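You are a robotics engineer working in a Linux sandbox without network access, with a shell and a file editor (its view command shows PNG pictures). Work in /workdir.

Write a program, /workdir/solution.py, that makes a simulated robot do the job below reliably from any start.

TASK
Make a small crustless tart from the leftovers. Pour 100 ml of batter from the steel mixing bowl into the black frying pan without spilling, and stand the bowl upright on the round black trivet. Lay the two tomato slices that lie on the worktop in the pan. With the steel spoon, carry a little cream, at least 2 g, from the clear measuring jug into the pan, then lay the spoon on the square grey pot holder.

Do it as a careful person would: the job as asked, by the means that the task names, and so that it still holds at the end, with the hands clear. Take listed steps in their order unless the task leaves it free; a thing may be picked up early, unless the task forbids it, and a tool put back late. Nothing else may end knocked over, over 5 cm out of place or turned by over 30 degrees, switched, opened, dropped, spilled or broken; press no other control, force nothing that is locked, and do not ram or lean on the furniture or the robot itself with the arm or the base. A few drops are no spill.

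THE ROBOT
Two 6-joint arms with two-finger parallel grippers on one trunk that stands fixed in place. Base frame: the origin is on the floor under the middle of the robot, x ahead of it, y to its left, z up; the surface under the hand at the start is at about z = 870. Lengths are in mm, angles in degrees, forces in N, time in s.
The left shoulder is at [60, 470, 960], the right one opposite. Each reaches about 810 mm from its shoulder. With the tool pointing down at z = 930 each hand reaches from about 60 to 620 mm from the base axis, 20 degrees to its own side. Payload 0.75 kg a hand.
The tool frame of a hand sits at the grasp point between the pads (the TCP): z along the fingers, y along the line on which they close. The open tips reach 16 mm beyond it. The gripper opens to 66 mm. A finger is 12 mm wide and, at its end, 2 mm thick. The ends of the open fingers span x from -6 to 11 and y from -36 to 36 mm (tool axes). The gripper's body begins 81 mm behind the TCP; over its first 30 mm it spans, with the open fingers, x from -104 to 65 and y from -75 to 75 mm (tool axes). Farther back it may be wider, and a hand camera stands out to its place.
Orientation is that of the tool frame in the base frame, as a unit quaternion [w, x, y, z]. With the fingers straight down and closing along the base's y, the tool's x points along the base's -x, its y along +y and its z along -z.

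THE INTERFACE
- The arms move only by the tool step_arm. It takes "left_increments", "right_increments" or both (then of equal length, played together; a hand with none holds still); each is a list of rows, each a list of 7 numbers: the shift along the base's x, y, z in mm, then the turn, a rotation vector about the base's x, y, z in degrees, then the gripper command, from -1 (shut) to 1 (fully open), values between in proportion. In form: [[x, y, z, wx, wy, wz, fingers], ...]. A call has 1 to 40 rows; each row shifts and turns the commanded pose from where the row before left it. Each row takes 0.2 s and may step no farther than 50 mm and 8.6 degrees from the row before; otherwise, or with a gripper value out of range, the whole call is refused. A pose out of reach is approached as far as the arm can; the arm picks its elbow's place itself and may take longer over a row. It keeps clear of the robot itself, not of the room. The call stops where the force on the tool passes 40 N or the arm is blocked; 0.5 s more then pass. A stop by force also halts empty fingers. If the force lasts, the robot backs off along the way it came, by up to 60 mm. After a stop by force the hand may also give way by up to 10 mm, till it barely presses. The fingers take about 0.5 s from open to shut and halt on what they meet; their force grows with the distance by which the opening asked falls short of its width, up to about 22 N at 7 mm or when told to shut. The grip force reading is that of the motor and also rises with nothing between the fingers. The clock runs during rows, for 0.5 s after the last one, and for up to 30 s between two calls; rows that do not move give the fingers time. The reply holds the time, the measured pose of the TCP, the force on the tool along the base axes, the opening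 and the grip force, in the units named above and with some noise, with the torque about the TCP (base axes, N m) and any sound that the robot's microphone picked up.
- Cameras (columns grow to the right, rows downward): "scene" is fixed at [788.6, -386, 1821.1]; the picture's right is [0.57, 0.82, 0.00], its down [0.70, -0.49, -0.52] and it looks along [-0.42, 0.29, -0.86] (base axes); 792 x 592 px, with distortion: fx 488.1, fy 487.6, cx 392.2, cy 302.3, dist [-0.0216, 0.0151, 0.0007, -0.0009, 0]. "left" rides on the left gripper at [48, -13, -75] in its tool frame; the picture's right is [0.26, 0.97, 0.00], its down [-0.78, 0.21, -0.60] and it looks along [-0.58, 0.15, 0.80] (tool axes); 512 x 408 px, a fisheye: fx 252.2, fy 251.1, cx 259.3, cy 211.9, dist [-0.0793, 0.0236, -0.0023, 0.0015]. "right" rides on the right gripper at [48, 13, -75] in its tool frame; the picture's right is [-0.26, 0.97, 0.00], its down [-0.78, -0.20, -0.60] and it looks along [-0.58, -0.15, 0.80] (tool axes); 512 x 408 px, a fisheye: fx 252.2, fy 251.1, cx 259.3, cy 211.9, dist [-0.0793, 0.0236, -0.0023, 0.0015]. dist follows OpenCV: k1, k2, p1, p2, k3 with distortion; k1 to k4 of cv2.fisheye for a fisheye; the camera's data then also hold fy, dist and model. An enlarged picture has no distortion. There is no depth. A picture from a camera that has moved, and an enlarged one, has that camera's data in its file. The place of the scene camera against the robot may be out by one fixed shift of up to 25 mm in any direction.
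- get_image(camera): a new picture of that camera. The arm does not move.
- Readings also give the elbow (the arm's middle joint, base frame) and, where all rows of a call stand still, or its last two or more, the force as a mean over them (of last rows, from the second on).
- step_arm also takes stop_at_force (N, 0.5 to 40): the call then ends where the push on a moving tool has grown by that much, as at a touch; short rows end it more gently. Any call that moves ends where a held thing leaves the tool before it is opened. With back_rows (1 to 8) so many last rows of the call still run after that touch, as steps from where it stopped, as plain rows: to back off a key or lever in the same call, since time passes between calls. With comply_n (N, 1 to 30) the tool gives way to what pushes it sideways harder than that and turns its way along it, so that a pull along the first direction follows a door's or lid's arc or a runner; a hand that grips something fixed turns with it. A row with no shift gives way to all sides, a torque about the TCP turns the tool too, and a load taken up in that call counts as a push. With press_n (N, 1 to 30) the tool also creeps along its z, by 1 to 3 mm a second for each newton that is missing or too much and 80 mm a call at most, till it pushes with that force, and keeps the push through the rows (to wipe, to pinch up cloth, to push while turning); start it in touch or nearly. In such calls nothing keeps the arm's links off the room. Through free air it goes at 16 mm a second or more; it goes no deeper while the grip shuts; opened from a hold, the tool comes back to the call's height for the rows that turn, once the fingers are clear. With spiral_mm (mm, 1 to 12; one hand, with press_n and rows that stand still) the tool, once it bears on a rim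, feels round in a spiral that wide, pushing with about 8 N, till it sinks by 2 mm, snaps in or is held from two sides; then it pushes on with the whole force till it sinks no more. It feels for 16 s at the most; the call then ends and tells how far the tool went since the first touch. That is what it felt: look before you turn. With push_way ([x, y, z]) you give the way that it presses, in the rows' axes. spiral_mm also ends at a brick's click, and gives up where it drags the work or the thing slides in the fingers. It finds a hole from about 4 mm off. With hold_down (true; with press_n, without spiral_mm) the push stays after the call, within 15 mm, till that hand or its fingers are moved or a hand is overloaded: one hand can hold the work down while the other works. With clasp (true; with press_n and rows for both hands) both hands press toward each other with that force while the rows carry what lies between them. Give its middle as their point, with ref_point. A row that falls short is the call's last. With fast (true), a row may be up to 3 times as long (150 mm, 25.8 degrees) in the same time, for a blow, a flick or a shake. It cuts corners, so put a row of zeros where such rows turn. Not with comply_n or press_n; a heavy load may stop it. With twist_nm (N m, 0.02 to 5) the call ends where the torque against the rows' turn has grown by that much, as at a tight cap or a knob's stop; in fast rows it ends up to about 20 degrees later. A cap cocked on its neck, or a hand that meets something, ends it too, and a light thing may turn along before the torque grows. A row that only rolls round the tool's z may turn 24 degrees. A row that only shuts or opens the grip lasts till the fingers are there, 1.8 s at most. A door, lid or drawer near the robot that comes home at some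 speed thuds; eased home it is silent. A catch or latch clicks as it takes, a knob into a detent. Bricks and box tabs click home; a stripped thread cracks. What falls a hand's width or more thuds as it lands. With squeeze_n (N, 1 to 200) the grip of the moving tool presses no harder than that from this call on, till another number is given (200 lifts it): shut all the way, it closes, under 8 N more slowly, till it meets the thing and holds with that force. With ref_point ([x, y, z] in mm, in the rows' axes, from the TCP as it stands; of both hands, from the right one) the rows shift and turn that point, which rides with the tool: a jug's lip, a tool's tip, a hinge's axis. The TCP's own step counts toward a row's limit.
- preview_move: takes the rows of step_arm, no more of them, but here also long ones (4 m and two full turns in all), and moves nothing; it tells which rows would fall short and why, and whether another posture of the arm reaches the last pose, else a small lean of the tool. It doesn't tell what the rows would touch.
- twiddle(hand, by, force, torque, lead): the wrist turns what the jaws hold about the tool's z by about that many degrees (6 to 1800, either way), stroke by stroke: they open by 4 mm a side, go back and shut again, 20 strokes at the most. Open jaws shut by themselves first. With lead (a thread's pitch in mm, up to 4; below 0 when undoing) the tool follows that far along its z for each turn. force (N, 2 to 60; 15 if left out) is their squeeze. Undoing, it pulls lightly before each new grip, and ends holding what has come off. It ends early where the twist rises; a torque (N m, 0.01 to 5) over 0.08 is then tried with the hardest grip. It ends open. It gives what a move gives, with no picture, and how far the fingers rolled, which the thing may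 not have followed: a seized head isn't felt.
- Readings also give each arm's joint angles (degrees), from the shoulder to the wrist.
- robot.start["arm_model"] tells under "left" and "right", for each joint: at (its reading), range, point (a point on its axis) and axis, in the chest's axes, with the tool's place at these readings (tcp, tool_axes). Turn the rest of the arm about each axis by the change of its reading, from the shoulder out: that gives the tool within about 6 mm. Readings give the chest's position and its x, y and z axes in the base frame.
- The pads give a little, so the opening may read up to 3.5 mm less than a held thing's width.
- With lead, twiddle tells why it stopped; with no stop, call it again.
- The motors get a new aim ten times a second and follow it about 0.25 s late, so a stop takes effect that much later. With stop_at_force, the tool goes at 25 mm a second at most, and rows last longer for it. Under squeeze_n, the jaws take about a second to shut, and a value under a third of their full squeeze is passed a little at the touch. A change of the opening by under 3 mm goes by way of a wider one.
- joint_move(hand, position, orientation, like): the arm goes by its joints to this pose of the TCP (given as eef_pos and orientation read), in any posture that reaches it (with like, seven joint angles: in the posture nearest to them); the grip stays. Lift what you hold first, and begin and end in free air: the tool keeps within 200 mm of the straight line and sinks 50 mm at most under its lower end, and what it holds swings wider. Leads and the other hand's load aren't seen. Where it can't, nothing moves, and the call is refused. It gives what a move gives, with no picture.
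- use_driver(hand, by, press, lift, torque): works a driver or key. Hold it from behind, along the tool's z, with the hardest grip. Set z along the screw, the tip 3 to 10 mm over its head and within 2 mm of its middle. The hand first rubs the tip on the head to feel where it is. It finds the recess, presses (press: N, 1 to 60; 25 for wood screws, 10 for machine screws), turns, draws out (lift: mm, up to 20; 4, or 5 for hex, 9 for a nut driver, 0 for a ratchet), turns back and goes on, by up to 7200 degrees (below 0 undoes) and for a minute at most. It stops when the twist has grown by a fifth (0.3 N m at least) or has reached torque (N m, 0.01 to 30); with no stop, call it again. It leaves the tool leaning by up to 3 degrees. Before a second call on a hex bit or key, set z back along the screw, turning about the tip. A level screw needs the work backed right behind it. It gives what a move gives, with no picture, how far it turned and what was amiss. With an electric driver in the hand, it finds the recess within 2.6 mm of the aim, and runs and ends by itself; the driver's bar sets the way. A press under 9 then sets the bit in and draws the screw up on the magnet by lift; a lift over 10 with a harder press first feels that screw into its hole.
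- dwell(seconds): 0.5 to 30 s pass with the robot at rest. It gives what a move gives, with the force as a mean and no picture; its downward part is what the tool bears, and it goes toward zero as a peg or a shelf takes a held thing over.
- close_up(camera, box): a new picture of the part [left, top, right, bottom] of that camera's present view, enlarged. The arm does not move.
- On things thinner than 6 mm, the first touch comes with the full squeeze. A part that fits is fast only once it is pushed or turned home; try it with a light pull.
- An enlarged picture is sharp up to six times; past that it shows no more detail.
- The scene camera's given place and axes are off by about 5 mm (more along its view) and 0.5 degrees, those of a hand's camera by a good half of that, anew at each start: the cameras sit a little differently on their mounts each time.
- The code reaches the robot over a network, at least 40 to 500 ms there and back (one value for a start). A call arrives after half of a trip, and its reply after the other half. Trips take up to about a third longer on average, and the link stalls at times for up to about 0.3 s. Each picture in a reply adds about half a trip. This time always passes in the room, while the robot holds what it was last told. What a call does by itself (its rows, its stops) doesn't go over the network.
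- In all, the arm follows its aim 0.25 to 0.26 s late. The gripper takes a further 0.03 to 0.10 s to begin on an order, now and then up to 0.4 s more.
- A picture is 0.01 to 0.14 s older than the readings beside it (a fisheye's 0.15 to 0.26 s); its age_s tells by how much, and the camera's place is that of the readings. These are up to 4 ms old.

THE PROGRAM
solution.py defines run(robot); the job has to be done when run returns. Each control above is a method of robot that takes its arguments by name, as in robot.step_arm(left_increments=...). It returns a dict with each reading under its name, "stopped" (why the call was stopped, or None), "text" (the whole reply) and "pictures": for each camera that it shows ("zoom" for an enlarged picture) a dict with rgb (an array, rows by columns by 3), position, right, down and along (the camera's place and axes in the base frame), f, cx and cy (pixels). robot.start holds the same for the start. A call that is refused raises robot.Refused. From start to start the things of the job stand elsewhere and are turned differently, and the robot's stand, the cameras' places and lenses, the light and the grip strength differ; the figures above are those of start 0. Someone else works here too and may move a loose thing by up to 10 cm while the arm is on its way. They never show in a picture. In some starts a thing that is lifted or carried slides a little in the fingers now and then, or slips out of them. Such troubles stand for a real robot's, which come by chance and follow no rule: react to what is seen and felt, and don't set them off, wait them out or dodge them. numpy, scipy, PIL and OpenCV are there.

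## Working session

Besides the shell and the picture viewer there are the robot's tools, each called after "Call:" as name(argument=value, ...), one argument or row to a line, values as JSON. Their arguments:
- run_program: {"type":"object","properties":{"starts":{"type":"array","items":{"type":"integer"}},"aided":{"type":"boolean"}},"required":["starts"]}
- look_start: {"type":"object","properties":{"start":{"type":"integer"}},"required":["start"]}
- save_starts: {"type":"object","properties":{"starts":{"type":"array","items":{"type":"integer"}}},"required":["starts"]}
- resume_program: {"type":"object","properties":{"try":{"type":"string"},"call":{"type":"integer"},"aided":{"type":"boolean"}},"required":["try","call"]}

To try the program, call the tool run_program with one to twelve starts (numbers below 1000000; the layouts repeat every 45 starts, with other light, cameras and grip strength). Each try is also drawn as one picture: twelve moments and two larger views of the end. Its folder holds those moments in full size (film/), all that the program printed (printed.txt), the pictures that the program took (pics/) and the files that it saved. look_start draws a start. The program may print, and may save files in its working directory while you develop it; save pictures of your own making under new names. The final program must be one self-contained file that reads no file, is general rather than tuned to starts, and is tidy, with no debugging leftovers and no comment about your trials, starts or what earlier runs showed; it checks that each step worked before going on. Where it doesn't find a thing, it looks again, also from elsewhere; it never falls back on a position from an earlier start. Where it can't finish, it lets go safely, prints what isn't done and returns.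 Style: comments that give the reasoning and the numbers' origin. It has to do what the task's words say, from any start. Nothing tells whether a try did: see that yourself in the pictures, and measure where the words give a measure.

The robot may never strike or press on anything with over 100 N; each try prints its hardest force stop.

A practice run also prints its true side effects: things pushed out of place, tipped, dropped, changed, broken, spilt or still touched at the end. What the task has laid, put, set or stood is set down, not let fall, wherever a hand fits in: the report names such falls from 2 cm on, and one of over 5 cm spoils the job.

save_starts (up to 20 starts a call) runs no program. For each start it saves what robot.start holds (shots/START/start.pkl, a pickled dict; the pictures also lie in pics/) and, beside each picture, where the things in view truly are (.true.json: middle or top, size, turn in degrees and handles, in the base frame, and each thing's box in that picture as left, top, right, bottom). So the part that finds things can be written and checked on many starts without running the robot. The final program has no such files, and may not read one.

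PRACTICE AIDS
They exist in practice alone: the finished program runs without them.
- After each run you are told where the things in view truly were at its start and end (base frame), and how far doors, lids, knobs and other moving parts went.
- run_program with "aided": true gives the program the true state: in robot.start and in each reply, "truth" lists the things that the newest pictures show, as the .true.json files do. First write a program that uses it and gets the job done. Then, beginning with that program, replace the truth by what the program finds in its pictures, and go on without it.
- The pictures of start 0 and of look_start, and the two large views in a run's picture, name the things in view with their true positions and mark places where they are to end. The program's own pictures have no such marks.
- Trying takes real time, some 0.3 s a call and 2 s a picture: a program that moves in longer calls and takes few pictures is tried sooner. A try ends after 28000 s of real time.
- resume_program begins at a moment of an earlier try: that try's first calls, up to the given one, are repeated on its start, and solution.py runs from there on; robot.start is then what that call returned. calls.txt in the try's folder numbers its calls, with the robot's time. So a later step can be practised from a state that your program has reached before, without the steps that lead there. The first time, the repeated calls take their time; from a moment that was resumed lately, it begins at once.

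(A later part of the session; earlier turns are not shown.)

```bash
cd /workdir; cat part/a_geom.py part/b_arm.py
```

```text
"""Makes a small crustless tart: batter, two tomato slices and a little cream.

The arms first look over the worktop, which finds the things and also tells by how
much the joints' readings and the cameras' places are off. Then:

1. The right hand pinches the bowl's rim and pours in portions. Between them its
   camera gauges what is left in the bowl. It stands the bowl on the trivet.
2. Each slice is pinched across its edge and laid in the pan.
3. The left hand picks the spoon up and passes it to the right. The cream lies too
   deep in the jug for a level spoon, so the left hand tips the jug toward the pan
   while the right one scoops. The jug goes back to its place, and the spoon by way
   of the left hand to the pot holder.

Sizes and shapes of things are measured ones; all places come from the pictures.
"""

import cv2
import numpy as np
from scipy.spatial.transform import Rotation

# ---------------------------------------------------------------------------
# Geometry (mm and degrees, base frame)
# ---------------------------------------------------------------------------

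X, Y, Z = np.eye(3)
DOWN = np.diag([-1.0, 1.0, -1.0])  # fingers straight down, closing along y


def norm(v):
    return np.linalg.norm(v, axis=-1)


def unit(v):
    v = np.asarray(v, float)
    return v / (norm(v)[..., None] + 1e-12)


def spin(vector):
    """Rotation matrix of a rotation vector."""
    return Rotation.from_rotvec(np.radians(vector)).as_matrix()


def spin_of(matrix):
    return np.degrees(Rotation.from_matrix(matrix).as_rotvec())


def way(heading):
    """Level unit vector(s) with that heading; 0 is x and 90 is y."""
    a = np.radians(heading)
    return np.stack([np.cos(a), np.sin(a), np.zeros_like(a)], -1)


def heading_of(v):
    return np.degrees(np.arctan2(v[1], v[0]))


def wrap(angle):
    return (angle + 180) % 360 - 180


def at_height(point, z):
    return np.array([point[0], point[1], z], float)


def apart(a, b):
    """Distance as seen from above."""
    return norm((a - b)[..., :2])


def leaning(heading, lean, roll=0):
    """Tool axes with the fingers pointing down, and by `lean` toward the heading."""
    return spin(Z * heading) @ spin(-Y * lean) @ spin(Z * roll) @ DOWN


def block(xs, ys, zs):
    """The corners of a box."""
    return np.array([[x, y, z] for x in xs for y in ys for z in zs], float)


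def axes(along, closing):
    """Tool axes with the fingers along one direction, closing near another."""
    z = unit(along)
    y = unit(closing - z * (z @ closing))
    return np.column_stack([np.cross(y, z), y, z])


class Pose:
    """A place p with axes R. `@` chains poses or maps points; `+` shifts."""

    def __init__(self, p=(0, 0, 0), R=np.eye(3)):
        self.p, self.R = np.array(p, float), R
        self.x, self.y, self.z = R.T

    def __matmul__(self, other):
        if isinstance(other, Pose):
            return Pose(self @ other.p, self.R @ other.R)
        return np.asarray(other, float) @ self.R.T + self.p

    def __add__(self, shift):
        return Pose(self.p + shift, self.R)

    @property
    def heading(self):
        return heading_of(self.x)

    @property
    def tilt(self):
        return np.degrees(np.arctan2(norm(self.z[:2]), self.z[2]))

    def inverse(self):
        return Pose(-self.p @ self.R, self.R.T)

    def back(self, distance):
        return self + -distance * self.z

    def turned(self, vector, pivot):
        R = spin(vector)
        return Pose(pivot + R @ (self.p - pivot), R @ self.R)

    def stepped(self, step):
        """This pose after a step as step_arm takes it: shift, then turn."""
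        return Pose(self.p + step[:3], spin(step[3:]) @ self.R)

    def step_to(self, other):
        return np.r_[other.p - self.p, spin_of(other.R @ self.R.T)]


class Chain:
    """Kinematics of one arm, from the model that the robot gives of itself."""

    JOINTS = [0, 1, 3, 4, 5, 6]  # the third of the seven readings is no joint

    def __init__(self, start, side):
        model = start["arm_model"][side]
        chest = Pose(start["chest position"], np.array(start["chest axes"]).T)
        self.at = np.array(model["at"])[self.JOINTS]
        self.points = chest @ np.array(model["point"])[self.JOINTS]
        self.axes = unit(np.array(model["axis"])[self.JOINTS] @ chest.R.T)
        tool = Rotation.from_matrix(chest.R @ np.array(model["tool_axes"]).T)
        self.tool = Pose(chest @ model["tcp"], tool.as_matrix())
        self.shoulder = self.points[1]
        # At a joint's stop the robot silently resets its commanded pose, so
        # keep off the stops. The elbow is stretched out at a reading of 11.
        self.low, self.high = (np.array(model["range"])[self.JOINTS] + [2, -2]).T
        self.low[2] = 18

    def forward(self, q):
        """The tool's pose, and its step for one degree of each joint."""
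        R, t, points, directions = np.eye(3), np.zeros(3), [], []
        turns = spin(self.axes * (q - self.at)[:, None])
        for point, axis, turn in zip(self.points, self.axes, turns):
            points.append(R @ point + t)
            directions.append(R @ axis)
            t, R = t + R @ (point - turn @ point), R @ turn
        tool = Pose(t, R) @ self.tool
        shifts = np.radians(np.cross(directions, tool.p - points))
        return tool, np.hstack([shifts, directions]).T

    def solve(self, pose, q):
        """Joint angles near q for the pose, and by how many mm they miss it."""
        scale = np.repeat([1, 3.5], 3)  # a degree is 3.5 mm at the wrist
        for _ in range(30):
            tool, jacobian = self.forward(q)
            miss, J = scale * tool.step_to(pose), scale[:, None] * jacobian
            change = J.T @ np.linalg.solve(J @ J.T + 0.01 * np.eye(6), miss)
            if norm(miss) < 0.05:
                break
            change *= min(1, 20 / np.abs(change).max())
            q = np.clip(q + change, self.low, self.high)
        return q, norm(miss)


# ---------------------------------------------------------------------------
# Arms
# ---------------------------------------------------------------------------

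TABLE = 870.0
HIGH = TABLE + 210  # hands travel at this height; the jug, 145 mm, is the tallest thing
WRIST = 200  # the wrist's middle lies this far behind the TCP
STRETCH = 606  # and at most this far from the shoulder
STILL = np.zeros(6)
# Corners round one finger in tool axes, y counted from its pad.
FINGER = np.array([[-8, -2, 18], [8, -2, 18], [-8, 4, 18], [8, 4, 18], [24, 34, -42],
                   [-20, 34, -42], [34, 40, -50], [30, -2, -60], [-30, -2, -60],
                   [34, 44, -80], [-40, 44, -80], [-45, -8, -80]], float)


class Trouble(Exception):
    """A step of the job did not work."""


def hand_blocks(opening):
    """Convex blocks round a hand, in tool axes: the fingers, their rail, the camera's mount."""
    finger = FINGER + Y * opening / 2
    return [finger, finger * [1, -1, 1], block((-45, 35), (-75, 75), (-81, -111)),
            block((-104, 65), (-35, 35), (-81, -130))]


class Arm:
    """One arm. Its methods take and give true poses, not the motors' ones."""

    def __init__(self, robot, readings, side):
        self.robot, self.readings, self.side = robot, readings, side
        self.inward = 1 if side == "right" else -1  # sign of a turn to the middle
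        self.chain = Chain(readings, side)
        self.shoulder = self.chain.shoulder
        self.offsets = STILL  # true joint angles less the readings
        self.mount = STILL  # the camera's slip on its mount, in tool axes
        self.trim = STILL  # added to the commands against sag and friction
        self.command = self.reading  # rows count from the last command
        self.fingers, self.parked = 1.0, False
        self.load, self.hold = None, None  # the thing held, and the hand's pose in its axes
        self.tipping = None  # while the load is tilted: the hand's pose for each tilt

    @property
    def q(self):
        return np.array(self.readings[self.side + "_joint angles"])[Chain.JOINTS]

    @property
    def width(self):
        return self.readings[self.side + "_gripper_width"]

    @property
    def reading(self):
        w, x, y, z = self.readings[self.side + "_orientation"]
        R = Rotation.from_quat([x, y, z, w]).as_matrix()
        return Pose(self.readings[self.side + "_eef_pos"], R)

    @property
    def pose(self):
        read, true = (self.chain.forward(self.q + o)[0] for o in (0, self.offsets))
        return true @ read.inverse() @ self.reading

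    @property
    def held(self):
        """The pose of the thing held."""
        return self.pose @ self.hold.inverse()

    def blocks(self):
        """Convex blocks round the whole arm, whose links are up to 70 mm thick."""
        tool, cube = self.pose, block(*[(-35, 35)] * 3)
        joints = [self.shoulder, self.readings[self.side + "_elbow"],
                  tool.back(WRIST).p, tool.back(130).p]
        links = [np.vstack([cube + a, cube + b]) for a, b in zip(joints, joints[1:])]
        return links + [tool @ corners for corners in hand_blocks(self.width)]

    def bearing(self, point):
        return heading_of(point - self.shoulder)

    def polar(self, heading, reach, z, lean=0, tilt=0, roll=0):
        """A pose given from the shoulder, mirrored for the left arm."""
        s = self.inward
        R = spin(Z * s * heading) @ spin(-Y * lean) @ spin(X * s * tilt) @ spin(Z * s * roll)
        return Pose(at_height(self.shoulder + reach * way(s * heading), z), R @ DOWN)

    def drawn_in(self, pose, spare=20):
        """The pose, shifted level toward the shoulder till the arm has reach to spare."""
        wrist = pose.back(WRIST).p - self.shoulder
        excess = norm(wrist[:2]) - np.sqrt(max((STRETCH - spare) ** 2 - wrist[2] ** 2, 0))
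        return pose + -max(excess, 0) * way(heading_of(wrist))

    def posture(self, pose, wrist=(0, 80, 0)):
        """True joint angles for a pose, elbow up, and by how much they miss."""
        heading = self.inward * self.bearing(pose.back(WRIST).p)
        return self.chain.solve(pose, np.array([heading, 10, 80, *wrist], float))

    def reaches(self, *poses, wrist=(0, 80, 0)):
        return all(norm(self.drawn_in(pose, 12).p - pose.p) + self.posture(pose, wrist)[1] < 1
                   for pose in poses)

    def send(self, steps, **options):
        """Runs the steps as rows."""
        rows = [[*map(float, step), self.fingers] for step in steps]
        for first in range(0, len(rows), 40):
            options[self.side + "_increments"] = rows[first:first + 40]
            self.note(self.robot.step_arm(**options))

    def note(self, reply):
        self.readings.update(reply)
        self.parked = False
        if reply["stopped"]:
            self.command, self.trim = self.reading, STILL
            raise Trouble(f"the {self.side} arm was {reply['stopped']}")

    def follow(self, postures, speed, rate):
        """Goes through true joint angles at so many mm and degrees a row."""
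        steps = []
        for q in postures:
            target = self.drawn_in(self.chain.forward(q - self.offsets)[0].stepped(self.trim), 3)
            step = self.command.step_to(target)
            count = int(max(norm(step[:3]) / speed, norm(step[3:]) / rate)) + 1
            steps += [step / count] * count
            self.command = target
        self.send(steps)

    def move(self, *poses, speed=20, rate=5):
        """Goes through the poses in straight lines."""
        q, postures = self.q + self.offsets, []
        for pose in poses:
            q, miss = self.chain.solve(pose, q)
            if miss > 8:
                raise Trouble(f"the {self.side} arm can't reach {pose.p.round()}")
            postures.append(q)
        self.follow(postures, speed, rate)

    def swing(self, pose, wrist=(0, 80, 0), speed=40, rate=8):
        """Goes joint by joint, which can't leave the arm's reach on the way."""
        def glide(goal):
            q = self.q + self.offsets
            self.follow(np.linspace(q, goal, int(np.abs(goal - q).max() / 15) + 2)[1:], speed, rate)

        goal, miss = self.posture(pose, wrist)
        if miss > 8:
            raise Trouble(f"the {self.side} arm can't reach {pose.p.round()}")
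        self.trim = STILL
        if self.q[4] * goal[4] < 0:
            # Rows can't bend the wrist the other way; do that high up, where it is nearly straight.
            before, after = (np.array([60, -25, 110, 0, 20 * np.sign(q[4]), -90]) for q in (self.q, goal))
            glide(before)
            target = self.chain.forward(after - self.offsets)[0]
            x, y, z, w = Rotation.from_matrix(target.R).as_quat().tolist()
            self.note(self.robot.joint_move(
                hand=self.side, position=target.p.tolist(), orientation=[w, x, y, z],
                like=np.insert(after - self.offsets, 2, 0).tolist()))
            self.command = target
        glide(goal)

    def settle(self, pose, within=2, speed=20, rate=5):
        """Goes to the pose, and trims away what the soft joints leave undone."""
        self.move(pose, speed=speed, rate=rate)
        most = np.repeat([40, 7], 3)  # a little more than the sag under the full bowl
        for _ in range(5):
            error = self.pose.step_to(pose)
            if norm(error[:3]) < within and norm(error[3:]) < 1 + within / 4:
                break
            self.trim = np.clip(self.trim + error, -most, most)
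            self.move(pose, speed=10)

    def shift(self, vector, speed=12):
        """Shifts the command, and so keeps whatever push the hand has now."""
        self.trim = self.reading.step_to(self.command)
        self.move(self.drawn_in(self.pose + vector, 3), speed=speed)

    def relax(self):
        """Stops pushing down, so that the hand won't jump or drag as it opens or shuts."""
        light = not (self.load and self.load.heavy)  # then the other trims still apply
        self.trim = light * self.reading.step_to(self.command) * [1, 1, 0, 1, 1, 1]
        self.move(self.pose + 3 * Z, speed=10)  # an empty arm sags by about so much

    def touch_down(self, pose):
        """Sinks till the hand or its load rests on something, at about this pose."""
        self.settle(pose + 13 * Z, within=2.5, speed=6)
        for _ in range(14):
            before = self.pose.p
            self.shift(np.clip((pose.p - before) * [0.5, 0.5, 0], -3, 3) - 4 * Z)
            now, push = self.pose.p[2], self.reading.p[2] - self.command.p[2]
            # Friction also holds the hand up, but not against a command 22 mm (30 N) lower.
            if push > 22 or (before[2] - now < 1 and now < pose.p[2] + 7):
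                return self.relax()
        raise Trouble(f"nothing bears the {self.side} hand up at {pose.p.round()}")

    def rise(self, z=HIGH, speed=20):
        if self.pose.p[2] < z - 15:
            self.trim = STILL
            self.move(self.drawn_in(Pose(at_height(self.pose.p, z), self.pose.R)), speed=speed)

    def travel(self, pose, speed=40):
        """Goes to a pose near the worktop, over whatever stands on the way."""
        if norm(self.pose.step_to(pose) * np.repeat([1, 2], 3)) > 25:
            self.rise()
            above = Pose(at_height(pose.p, max(HIGH, pose.p[2] + 30)), pose.R)
            self.swing(self.drawn_in(above), speed=speed, rate=speed / 5)
        self.settle(pose, within=3, speed=15)

    def park(self):
        """Goes where the arm hides none of the worktop."""
        if not self.parked:
            self.rise()
            self.swing(self.polar(90, 250, 1120, 10))
            self.parked = True

    def grip(self, opening, **options):
        self.fingers = float(np.clip(opening / 33 - 1, -1, 1))  # 66 mm is fully open
        self.send([STILL], **options)

    def take(self, thing, hold):
        self.grip(thing.widths[1] + 4)  # nearly shut first, so as not to knock it
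        self.grip(0, squeeze_n=thing.squeeze)
        self.check_grip(thing)
        self.load, self.hold = thing, hold

    def check_grip(self, thing):
        if not thing.widths[0] < self.width < thing.widths[1]:
            raise Trouble(f"an opening of {self.width} mm is no hold on the {thing.name}")

    def release(self, opening):
        self.load = self.tipping = None
        self.grip(min(self.width + 6, opening))  # gently at first
        self.grip(opening)

    def tip(self, path, start, goal):
        """Tilts the load along a path of hand poses until it truly leans by the goal."""
        self.tipping, angle = path, goal - 3
        self.move(*map(path, np.linspace(start, angle, 9)[1:]), speed=7, rate=2)
        for _ in range(8):
            short = goal - self.held.tilt
            if short < 0.25:
                break
            angle += min(short, 2.5)
            self.move(path(angle), rate=1)

    def untip(self):
        if self.tipping:
            self.move(*map(self.tipping, np.linspace(self.held.tilt, 0, 9)[1:]), speed=8, rate=3)
            self.tipping = None

    def carry(self, place):
        """Lifts the load and stands it at that pose on the worktop."""
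        start = Pose(at_height(self.held.p, TABLE), spin(Z * self.held.heading))
        way_there = [start.stepped(f * start.step_to(place)) for f in np.linspace(0, 1, 8)]
        poses = [self.drawn_in(pose @ self.hold + self.load.lift * Z, 5) for pose in way_there]
        self.settle(poses[0], within=6, speed=5)
        self.move(*poses[1:], speed=8, rate=4)
        self.touch_down(place @ self.hold)

    def put_back(self):
        """Sets the load down where it was taken up, and gets clear of it."""
        self.untip()
        self.carry(self.load.pose)
        self.release(self.width + 40)
        self.shift(-100 * self.pose.z, speed=10)
        self.park()
```

```bash
cd /workdir; cat part/c_view.py part/d_things.py
```

```text
# ---------------------------------------------------------------------------
# Pictures
# ---------------------------------------------------------------------------

CELL = 3  # the worktop within the arms' reach is searched in cells of this size
GRID = np.moveaxis(np.mgrid[150:950:CELL, -700:700:CELL, 0:1], 0, -1)[:, :, 0].astype(float)
LIGHT, WARM, RED = range(3)  # the tones: brightness, red over blue, red over green


def sample(image, pixels):
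    """The image's values at an array of pixels; 0 outside it."""
    grid = pixels.astype(np.float32).reshape(-1, pixels.shape[-2], 2)
    values = cv2.remap(image, grid, None, cv2.INTER_LINEAR)
    return values.reshape(pixels.shape[:-1] + image.shape[2:])


def ramp(value, zero, one):
    return np.clip((value - zero) / (one - zero), 0, 1)


def edge_field(tones, clear, faint, blur):
    """Edge normals at twice their angle, so that light-dark equals dark-light; and strengths."""
    a, b = np.gradient(tones * np.float32([1, 2, 0]), axis=(0, 1)) * cv2.erode(clear, None)[..., None]
    power = (a * a + b * b).sum(2)
    field = np.dstack([(a * a - b * b).sum(2), (2 * a * b).sum(2)]) / (power + faint ** 2)[..., None]
    return cv2.GaussianBlur(field, (0, 0), blur), np.sqrt(power)


class View:
    """A picture and its camera. `given` is the camera as read, `camera` as it is."""

    def __init__(self, picture, arm=None):
        R = np.column_stack([picture[k] for k in ("right", "down", "along")])
        self.given = Pose(picture["position"], Rotation.from_matrix(R).as_matrix())
        self.camera = self.given
        self.focal = np.array([picture["f"], picture.get("fy", picture["f"])])
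        self.centre = np.array([picture["cx"], picture["cy"]])
        self.fisheye = picture.get("model") == "fisheye"
        self.dist = picture.get("dist", np.zeros(5))
        # In logarithms, exposure and colour cast are mere offsets.
        rgb = np.log(cv2.GaussianBlur(picture["rgb"].astype(np.float32), (0, 0), 0.8) + 15)
        self.tones = np.dstack([rgb.mean(2), rgb[..., 0] - rgb[..., 2], rgb[..., 0] - rgb[..., 1]])
        self.clear = np.zeros(rgb.shape[:2], np.float32)
        self.clear[2:-2, 2:-2] = 1
        if self.fisheye:  # the lens's image circle
            rows, columns = np.indices(self.clear.shape)
            self.clear[norm(np.dstack([columns, rows]) - self.centre) > 0.99 * self.focal[0]] = 0
        self.whole, self.arm = self.clear.copy(), arm
        if arm:
            self.q, self.tool = arm.q, arm.reading
            for finger in hand_blocks(arm.width)[:2]:
                self.hide(self.tool @ finger)
        # Tones count from the worktop's, which is the bluer half of what lies at its level.
        tones, clear = self.plan(TABLE, GRID[::6, ::6])
        tones = tones[clear] if clear.any() else np.zeros((1, 3), np.float32)
        self.tones -= np.median(tones[tones[:, WARM] <= np.median(tones[:, WARM])], 0)

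    def hide(self, corners):
        """Leaves out the part of the picture that a convex body covers."""
        points = np.linspace(corners[:, None], corners[None], 6).reshape(-1, 3)
        points = points[unit(points - self.camera.p) @ self.camera.z > 0.1]  # those in front
        if len(points):
            pixels = np.clip(self.project(points), -1e4, 1e4).astype(np.int32)
            cv2.fillConvexPoly(self.clear, cv2.convexHull(pixels), 0)

    def project(self, points):
        x, y, z = np.moveaxis(self.camera.inverse() @ points, -1, 0)
        k = self.dist
        if self.fisheye:
            r = np.hypot(x, y) + 1e-9
            t = np.arctan2(r, z)
            gain = t / r * np.polyval([*k[3::-1], 1], t * t)
            u, v = x * gain, y * gain
        else:
            x, y = x / np.maximum(z, 1), y / np.maximum(z, 1)
            r2 = x * x + y * y
            gain = np.polyval([k[4], k[1], k[0], 1], r2)
            u = x * gain + 2 * k[2] * x * y + k[3] * (r2 + 2 * x * x)
            v = y * gain + 2 * k[3] * x * y + k[2] * (r2 + 2 * y * y)
        return np.stack([u, v], -1) * self.focal + self.centre

    def plan(self, z, grid):
        """The tones as seen from above at one level, and where they can be seen."""
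        pixels = self.project(grid + Z * z)
        return sample(self.tones, pixels), sample(self.clear, pixels) > 0.99

    def trace(self, points, outward, contrast, reach):
        """Looks for the edge within `reach` pixels of each outline point.

        Returns which points have one, how many pixels farther out it lies, and how
        many pixels each point goes outward for a millimetre along x, y and z.
        """
        pixels = self.project(points)
        slopes = np.stack([self.project(points + e) - pixels for e in np.eye(3)], 1)
        along = np.einsum("ni,nij->nj", np.cross(Z, outward), slopes)
        across = unit(along[:, ::-1] * [1, -1])
        across *= np.sign(np.einsum("ni,nij,nj->n", outward, slopes, across))[:, None]
        steps = np.arange(-reach - 1, reach + 1.1, 0.25)
        line = pixels[:, None] + across[:, None] * steps[:, None]
        tones = np.mean([sample(self.tones, line + s * unit(along)[:, None]) for s in (-2, 0, 2)], 0)
        fall = tones[:, :-8] - tones[:, 8:]  # over two pixels
        # From afar only the thing's own contrast counts; close by, the sharpest edge.
        strength = norm(fall * [1, 2, 0]) if contrast is None or reach <= 4 else fall @ contrast
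        best = strength.argmax(1)
        found = (strength.max(1) > 0.06) & (best > 0) & (best < fall.shape[1] - 1)
        found &= sample(self.clear, line).min(1) > 0.99
        return found, steps[best + 4][found], np.einsum("nij,nj->ni", slopes, across)[found]

    def support(self, points, tangents):
        """How well the picture's edges run along these bits of line, from -1 to 1."""
        pixels = self.project(points)
        u, v = np.moveaxis(unit(self.project(points + tangents) - pixels), -1, 0)
        edges = sample(edge_field(self.tones, self.clear, 0.015, 1.2)[0], pixels)
        return edges[..., 0] * (u * u - v * v) - edges[..., 1] * 2 * u * v


def robust_solve(slopes, miss, noise, spread, state=0):
    """Least squares that ignores outliers and keeps the state within its spread."""
    change = np.zeros(len(spread))
    for _ in range(10):
        weighted = slopes.T / (noise ** 2 + (miss - slopes @ change) ** 2)
        change = np.linalg.solve(weighted @ slopes + np.diag(spread ** -2.0),
                                 weighted @ miss - state / spread ** 2)
    return change


# ---------------------------------------------------------------------------
# The things, and how they are found
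# ---------------------------------------------------------------------------

def circle(radius, z=0, count=None):
    count = count or max(24, int(0.7 * radius))
    return radius * way(np.linspace(0, 360, count, endpoint=False)) + Z * z


def rings(*radii):
    return np.vstack([circle(radius, count=20) for radius in radii])


def rounded_square(half, z):
    points = circle(1, count=48)
    return half * points / (np.abs(points) ** 5).sum(1, keepdims=True) ** 0.2 + Z * z


def spoon_outline():
    """As it lies: x runs from the handle's end to the tip, and the handle is arched."""
    x = np.r_[-131, -128, -122:50:15, 54, 58, 66:126:10, 126, 131, 134]
    half = np.interp(x, [-131, -128, -122, -80, 35, 54], [2, 6, 8.5, 8.5, 4, 5])
    half = np.where(x > 54, 29 * np.sqrt(np.maximum(1 - ((x - 94) / 40.5) ** 2, 0)), half)
    side = np.column_stack([x, -half, np.interp(x, [-131, 20, 54, 134], [2, 21, 14, 15])])
    return np.vstack([side, side[::-1] * [1, -1, 1]])


class Thing:
    """A thing's shape and looks; `pose` is where it stands, once that is known.

    `outline` goes round the thing's top, anticlockwise. `looks` rates tones from 0 to 1,
    and must hold on each of the `patches`. `contrast` is how the tones fall across the
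    outline. `least` is the score from which a match counts. `widths` are the least and the
    most that the fingers' opening reads while they hold it.
    """

    skirt = 0  # on the camera's side, the visible edge lies this much lower
    turns = (0,)  # the headings to try
    slack = 0.1  # how unsure the size is
    heavy, squeeze = False, 200  # 200 N stands for the gripper's full force
    lift = 120  # carried so high, it clears the pan even if it hangs askew
    pose = None

    def __init__(self):
        self.tangents = unit(np.roll(self.outline, -1, 0) - np.roll(self.outline, 1, 0))
        self.outward = unit(np.cross(self.tangents, Z))
        self.radius, self.height = self.outline[:, 1].max(), self.outline[:, 2].mean()

    def grow(self, growth):
        self.outline, self.radius = self.outline + growth * self.outward, self.radius + growth

    def posts(self):
        """Upright cylinders that enclose it: the middle of the top, and the radius."""
        return [(self.pose @ (Z * self.height), self.radius)]

    def trace(self, view, pose, reach):
        """View.trace for the outline: points, misses, slopes for shift and growth, share in view."""
        points, outward = pose @ self.outline, self.outward @ pose.R.T
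        near = ((view.camera.p - points) * outward).sum(1) > 0
        points = points - np.outer(near * self.skirt, Z)
        shown = sample(view.clear, view.project(points)).mean()
        found, miss, gain = view.trace(points, outward, np.array(self.contrast), reach)
        points = points[found]
        growing = (gain * unit((points - pose.p) * [1, 1, 0])).sum(1)
        return points, miss, gain, growing, shown

    def candidates(self, views, base, allowed):
        """The few best matches of edges and looks in the views, merged as seen from above."""
        pad = int(norm(self.outline[:, :2]).max() + 20) // CELL
        window = tuple(slice(max(i.min() - pad, 0), i.max() + pad) for i in np.nonzero(allowed))
        grid, level, merged, total = GRID[window], base + self.height, 0, 0
        for view in views:
            tones, clear = view.plan(level, grid)
            field, strength = edge_field(tones, clear.astype(np.float32), 0.03, 0.7)
            looks = self.looks(*np.moveaxis(tones, 2, 0), cv2.blur(strength, (7, 7)))
            sight = view.camera.p - grid - Z * level
            weight = clear * (300 * sight[..., 2] / norm(sight) ** 2) ** 4  # near and steep is best
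            merged = merged + weight * np.stack([looks, *np.moveaxis(field, 2, 0)])
            total = total + weight
        rows, columns = total.shape
        looks, cosines, sines, seen = (np.pad(np.float32(image), pad)
                                       for image in (*merged / (total + 1e-12), total > 0))

        def mean_at(image, points, weights=1):
            cells = np.round(points[:, :2] / CELL).astype(int) + pad
            weights = np.broadcast_to(np.float32(weights) / len(cells), len(cells))
            return sum(w * image[i:i + rows, j:j + columns] for (i, j), w in zip(cells, weights))

        best, turned = np.zeros((2, rows, columns))
        for turn in self.turns:
            R = spin(Z * turn).T
            outline, (nx, ny, _) = self.outline @ R, (self.outward @ R).T
            score = mean_at(cosines, outline, nx * nx - ny * ny) + mean_at(sines, outline, 2 * nx * ny)
            score *= np.min([mean_at(looks, patch @ R) for patch in self.patches], 0)
            score *= 1 - mean_at(looks, (self.outline + 14 * self.outward)[::2] @ R)
            score *= allowed[window] / np.maximum(mean_at(seen, outline[::3]), 0.5) ** 1.5
            turned[score > best] = turn
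            best = np.maximum(best, score)
        for _ in range(3):
            cell = np.unravel_index(best.argmax(), best.shape)
            yield Pose(grid[cell] + Z * base, spin(Z * turned[cell])), best[cell]
            best[norm(grid - grid[cell]) < 20 + self.radius / 2] = 0

    def fit(self, views, pose):
        """Lays the outline on the edges: its pose, its growth and the share that lies on one."""
        spread = np.array([3, 3, self.slack, 2 if len(self.turns) > 1 else 1e-6])
        for reach in (6, 4, 4):
            points, miss, gain, growing, shown = zip(*(self.trace(v, pose, reach) for v in views))
            points, miss, gain, growing = map(np.concatenate, (points, miss, gain, growing))
            turning = np.radians(np.cross(points - pose.p, gain)[:, 2])
            slopes = np.column_stack([gain[:, :2], growing, turning])
            x, y, growth, turn = change = robust_solve(slopes, miss, 1.0, spread)
            pose = pose.stepped(np.array([x, y, 0, 0, 0, turn]))
        on_edge = (np.abs(miss - slopes @ change) < 1.2).sum() / len(self.outline)
        return pose, growth, on_edge / max(sum(shown), 0.3)

    def match(self, views, allowed, base):
        """The best match in the allowed cells: its score, pose and growth."""
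        matches = []
        for pose, score in self.candidates(views, base, allowed):
            pose, growth, on_edge = self.fit(views, pose)
            matches.append((score * on_edge, pose, growth))
        return max(matches, key=lambda match: match[0])

    def find(self, views, allowed, base=TABLE):
        """Looks for the thing in the allowed cells and notes its pose if it is there."""
        if not allowed.any():
            return False
        score, pose, growth = self.match(views, allowed, base)
        if score > self.least:
            self.pose = pose
            if self.slack > 1:
                self.grow(growth)
        return score > self.least

    def track(self, views, pose, pivot, spread):
        """Its pose near this one, within a spread about a pivot in its own axes; and the score."""
        random = np.random.default_rng(0)
        trials = random.normal(size=(3000, 6))
        for shrink in (0.3, 0.15, 0.07, 0):
            steps = trials * spread
            turns = np.swapaxes(spin(steps[:, 3:]), 1, 2)
            points = pose @ ((self.outline - pivot) @ turns + pivot + steps[:, None, :3])
            tangents = self.tangents @ turns @ pose.R.T
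            scores = sum(view.support(points, tangents).mean(1) for view in views)
            order = np.argsort(0.01 * (trials ** 2).sum(1) - scores)[:30]
            trials = np.repeat(trials[order], 30, 0) + shrink * random.normal(size=(900, 6))
        step = steps[order[0]]
        return pose @ (Pose().turned(step[3:], pivot) + step[:3]), scores[order[0]]


# Looks are rated against the blue worktop. Anything colourless is warmer than it by 0.25 or
# more; only what is truly red gets past 0.3 in red; `busy` is the strength of edges.

class Bowl(Thing):
    name, least, contrast = "mixing bowl", 0.14, (0.5, 0.5, 0)
    outline, patches = circle(110.4, 104.6), [rings(50, 80, 105)]
    heavy, widths = True, (5, 14.5)
    FLANGE = 103.4, 101.2  # radius and height of the rim's inner edge
    # Low down, where the batter lies, the bowl is a cone: this wide at this height, where
    # it holds so many ml, and widening by so much for each mm.
    RADIUS, HEIGHT, VOLUME, FLARE = 55.0, 11.2, 52.0, 1.07

    def looks(self, light, warm, red, busy):
        return ramp(warm, 0.1, 0.25) * ramp(light, 0.1, 0.4) * ramp(red, 0.3, 0.2)

    def pool(self, pose, radius, rays):
        """The edge of the level batter in a bowl that leans a little."""
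        rise = -(rays @ pose.R[2]) / pose.R[2, 2]
        edge = radius * (rays + np.outer(rise, Z)) / (1 - self.FLARE * rise)[:, None]
        return pose @ (edge + Z * (self.HEIGHT + (radius - self.RADIUS) / self.FLARE))

    def gauge(self, view):
        """The ml of batter and the bowl's pose, from the camera of the hand that holds it.

        The pool's radius tells the volume, and the rim tells how far away the pool is.
        """
        tool, pose, rays = view.arm.pose, view.arm.held, circle(1, count=80)
        # Of the rim, the camera sees the part by the fingers and a bit of the far side.
        outer = way(np.r_[np.linspace(-42, 28, 70), np.linspace(195, 240, 10)])
        inner = way(np.linspace(-25, 28, 80))

        def slipped(state):  # the fingers bear on the rim, 30 mm behind the TCP
            return pose.turned(tool.R @ state[3:6], tool.back(30).p) + tool.R @ state[:3]

        def edges(state):
            now = slipped(state)
            return np.array([self.pool(now, state[6], rays),
                             now @ (self.radius * outer + Z * self.height),
                             now @ (self.FLANGE[0] * inner + Z * self.FLANGE[1])])

        # The steel mirrors the pool, so search for the pool before following any edge.
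        trials = np.mgrid[-30:31:2, -30:31:2, 45:76].reshape(3, -1).T
        pools = pose @ (16 * Z) + (trials * [1, 1, 0])[:, None] + trials[:, 2, None, None] * rays
        pool = pools[view.support(pools[:, ::3], np.cross(Z, rays[::3])).mean(1).argmax()]
        pool = pool.mean(0) + (pool - pool.mean(0)) @ spin(Z * pose.heading).T
        outward = np.array([rays, outer, inner]) @ pose.R.T
        seen, seen_miss, seen_gain = view.trace(pool, outward[0], None, 4)
        # The bowl can swing about the fingers and slide along them, but hardly across.
        spread = np.array([1, 2, 8, 4, 6, 6, 1e3])

        def fit(across, slide, swing):
            state = np.array([0, across, slide, 0, swing, 0, self.RADIUS])
            for reach in (0, 0, 12, 10, 8, 5, 3, 3):
                lines = edges(state)
                moves = np.stack([edges(state + 0.1 * e) - lines for e in np.eye(7)], -1) / 0.1
                if reach:
                    traces = [view.trace(line, out, None, min(reach, most))
                              for line, out, most in zip(lines, outward, (4, 12, 12))]
                else:  # first lay the pool where it was found
                    traces = [(seen, seen_miss + (seen_gain * (pool - lines[0])[seen]).sum(1), seen_gain)]
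                slopes = [np.einsum("ni,nij->nj", gain, move[found])
                          for (found, _, gain), move in zip(traces, moves)]
                misses = [miss for _, miss, _ in traces]
                state += robust_solve(np.vstack(slopes), np.concatenate(misses),
                                      reach / 4 or 10, spread, state * (reach > 0))
            return min((np.abs(miss) < 1.2).sum() for miss in misses), state

        starts = block((0, 3.5, -3.5), (0, 8, -8), (0, 7, -7))
        count, state = max((fit(*start) for start in starts), key=lambda result: result[0])
        if count < 27:  # a third of each edge
            return None, pose
        cone = np.pi * (state[6] ** 3 - self.RADIUS ** 3) / (3 * self.FLARE)
        return self.VOLUME + cone / 1000, slipped(state)


class Pan(Thing):
    name, least, contrast = "frying pan", 0.14, (-0.3, 1, 0)
    outline, patches = circle(139.9, 48.5), [rings(124, 132)]
    FLOOR = TABLE + 5

    @staticmethod
    def wall(height):
        """The radius that is free at a height above its floor."""
        return np.interp(height, [0, 44, 48, 49], [104, 137, 137, 300])

    def looks(self, light, warm, red, busy):
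        return ramp(warm, 0.08, 0.2) * ramp(light, 0.5, 0.25) * ramp(red, 0.3, 0.2)


class Trivet(Thing):
    name, least, contrast = "trivet", 0.09, (0, 1, 0)
    outline, patches = circle(89.7, 15.6), [rings(40, 65)]
    TOP = TABLE + 18

    def looks(self, light, warm, red, busy):
        return ramp(busy, 0.04, 0.1) * ramp(light, 0.5, 0.25)


class Slice(Thing):
    name, least, contrast, skirt, slack = "tomato slice", 0.15, (0, 0, 1), 4, 3
    outline, patches = circle(22.7, 6.4), [rings(8, 16)]
    squeeze, widths = 7, (30, 54)  # it is soft

    def looks(self, light, warm, red, busy):
        return ramp(red, 0.15, 0.35)


class Holder(Thing):
    name, least, contrast, turns = "pot holder", 0.16, (0.3, 1, 0), range(0, 90, 10)
    outline, patches = rounded_square(81, 8), [rings(35, 65)]
    TOP = TABLE + 12

    def looks(self, light, warm, red, busy):
        return ramp(warm, 0.1, 0.2) * ramp(light, 0.1, 0.3) * ramp(red, 0.3, 0.2)


class Spoon(Thing):
    name, least, contrast, turns = "spoon", 0.07, (0.1, 1, 0), range(0, 360, 3)
    outline = spoon_outline()
    patches = [np.outer(range(-110, 50, 10), X), circle(17, count=12) + 94 * X]
    widths = 1, 14
    TIP, BOTTOM, ARCH = np.array([[134, 0, 15], [102, 0, 0], [18, 0, 19]], float)

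    def looks(self, light, warm, red, busy):
        return ramp(warm, 0.12, 0.27) * ramp(busy, 0.03, 0.08) * ramp(red, 0.3, 0.2)

    def posts(self):
        return [(point, 3) for point in self.pose @ self.outline]


class Jug(Thing):
    """The jug is clear, so it is found by the cream in it. Its x points to its handle."""

    name, least, contrast, skirt = "measuring jug", 0.22, (0.5, 0, 0), 63
    outline, patches = circle(52.2, 67.6), [rings(27, 44)]
    heavy, lift, widths = True, 18, (1.5, 8)

    def looks(self, light, warm, red, busy):
        return ramp(light, 0.4, 0.7) * ramp(red, 0.3, 0.2)

    def posts(self):
        return [(self.pose @ [0, 0, 145], 60), (self.pose @ [84, 0, 143], 20)]

    def match(self, views, allowed, base):
        score, pose, growth = super().match(views, allowed, base)
        if len(views) > 4:
            return score, Pose(pose.p, spin(Z * self.handle(views, pose.p))), growth
        if self.pose is None:
            return score, pose, growth
        # A few views don't show the handle: they can only tell that the jug is still there.
        return score * (apart(pose.p, self.pose.p) < 12), Pose(pose.p, self.pose.R), growth

    def handle(self, views, place):
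        """The heading at which edges run along the handle's bar, its top and its root."""
        lines = [np.linspace((r, y, 45), (r, y, 125), 10) for r in (90, 100) for y in (-9, 9)]
        lines += [np.linspace((64, y, 140), (95, y, 140), 6) for y in (-10, 10)]
        lines += [np.linspace((56, 23 * s, 145), (68, 5 * s, 145), 4) for s in (-1, 1)]
        tangents = np.vstack([unit(np.gradient(line, axis=0)) for line in lines])
        headings = np.arange(0, 360, 2)
        turns = np.swapaxes(spin(np.outer(headings, Z)), 1, 2)
        points = place + np.vstack(lines) @ turns
        return headings[sum(view.support(points, tangents @ turns).mean(1) for view in views).argmax()]
```

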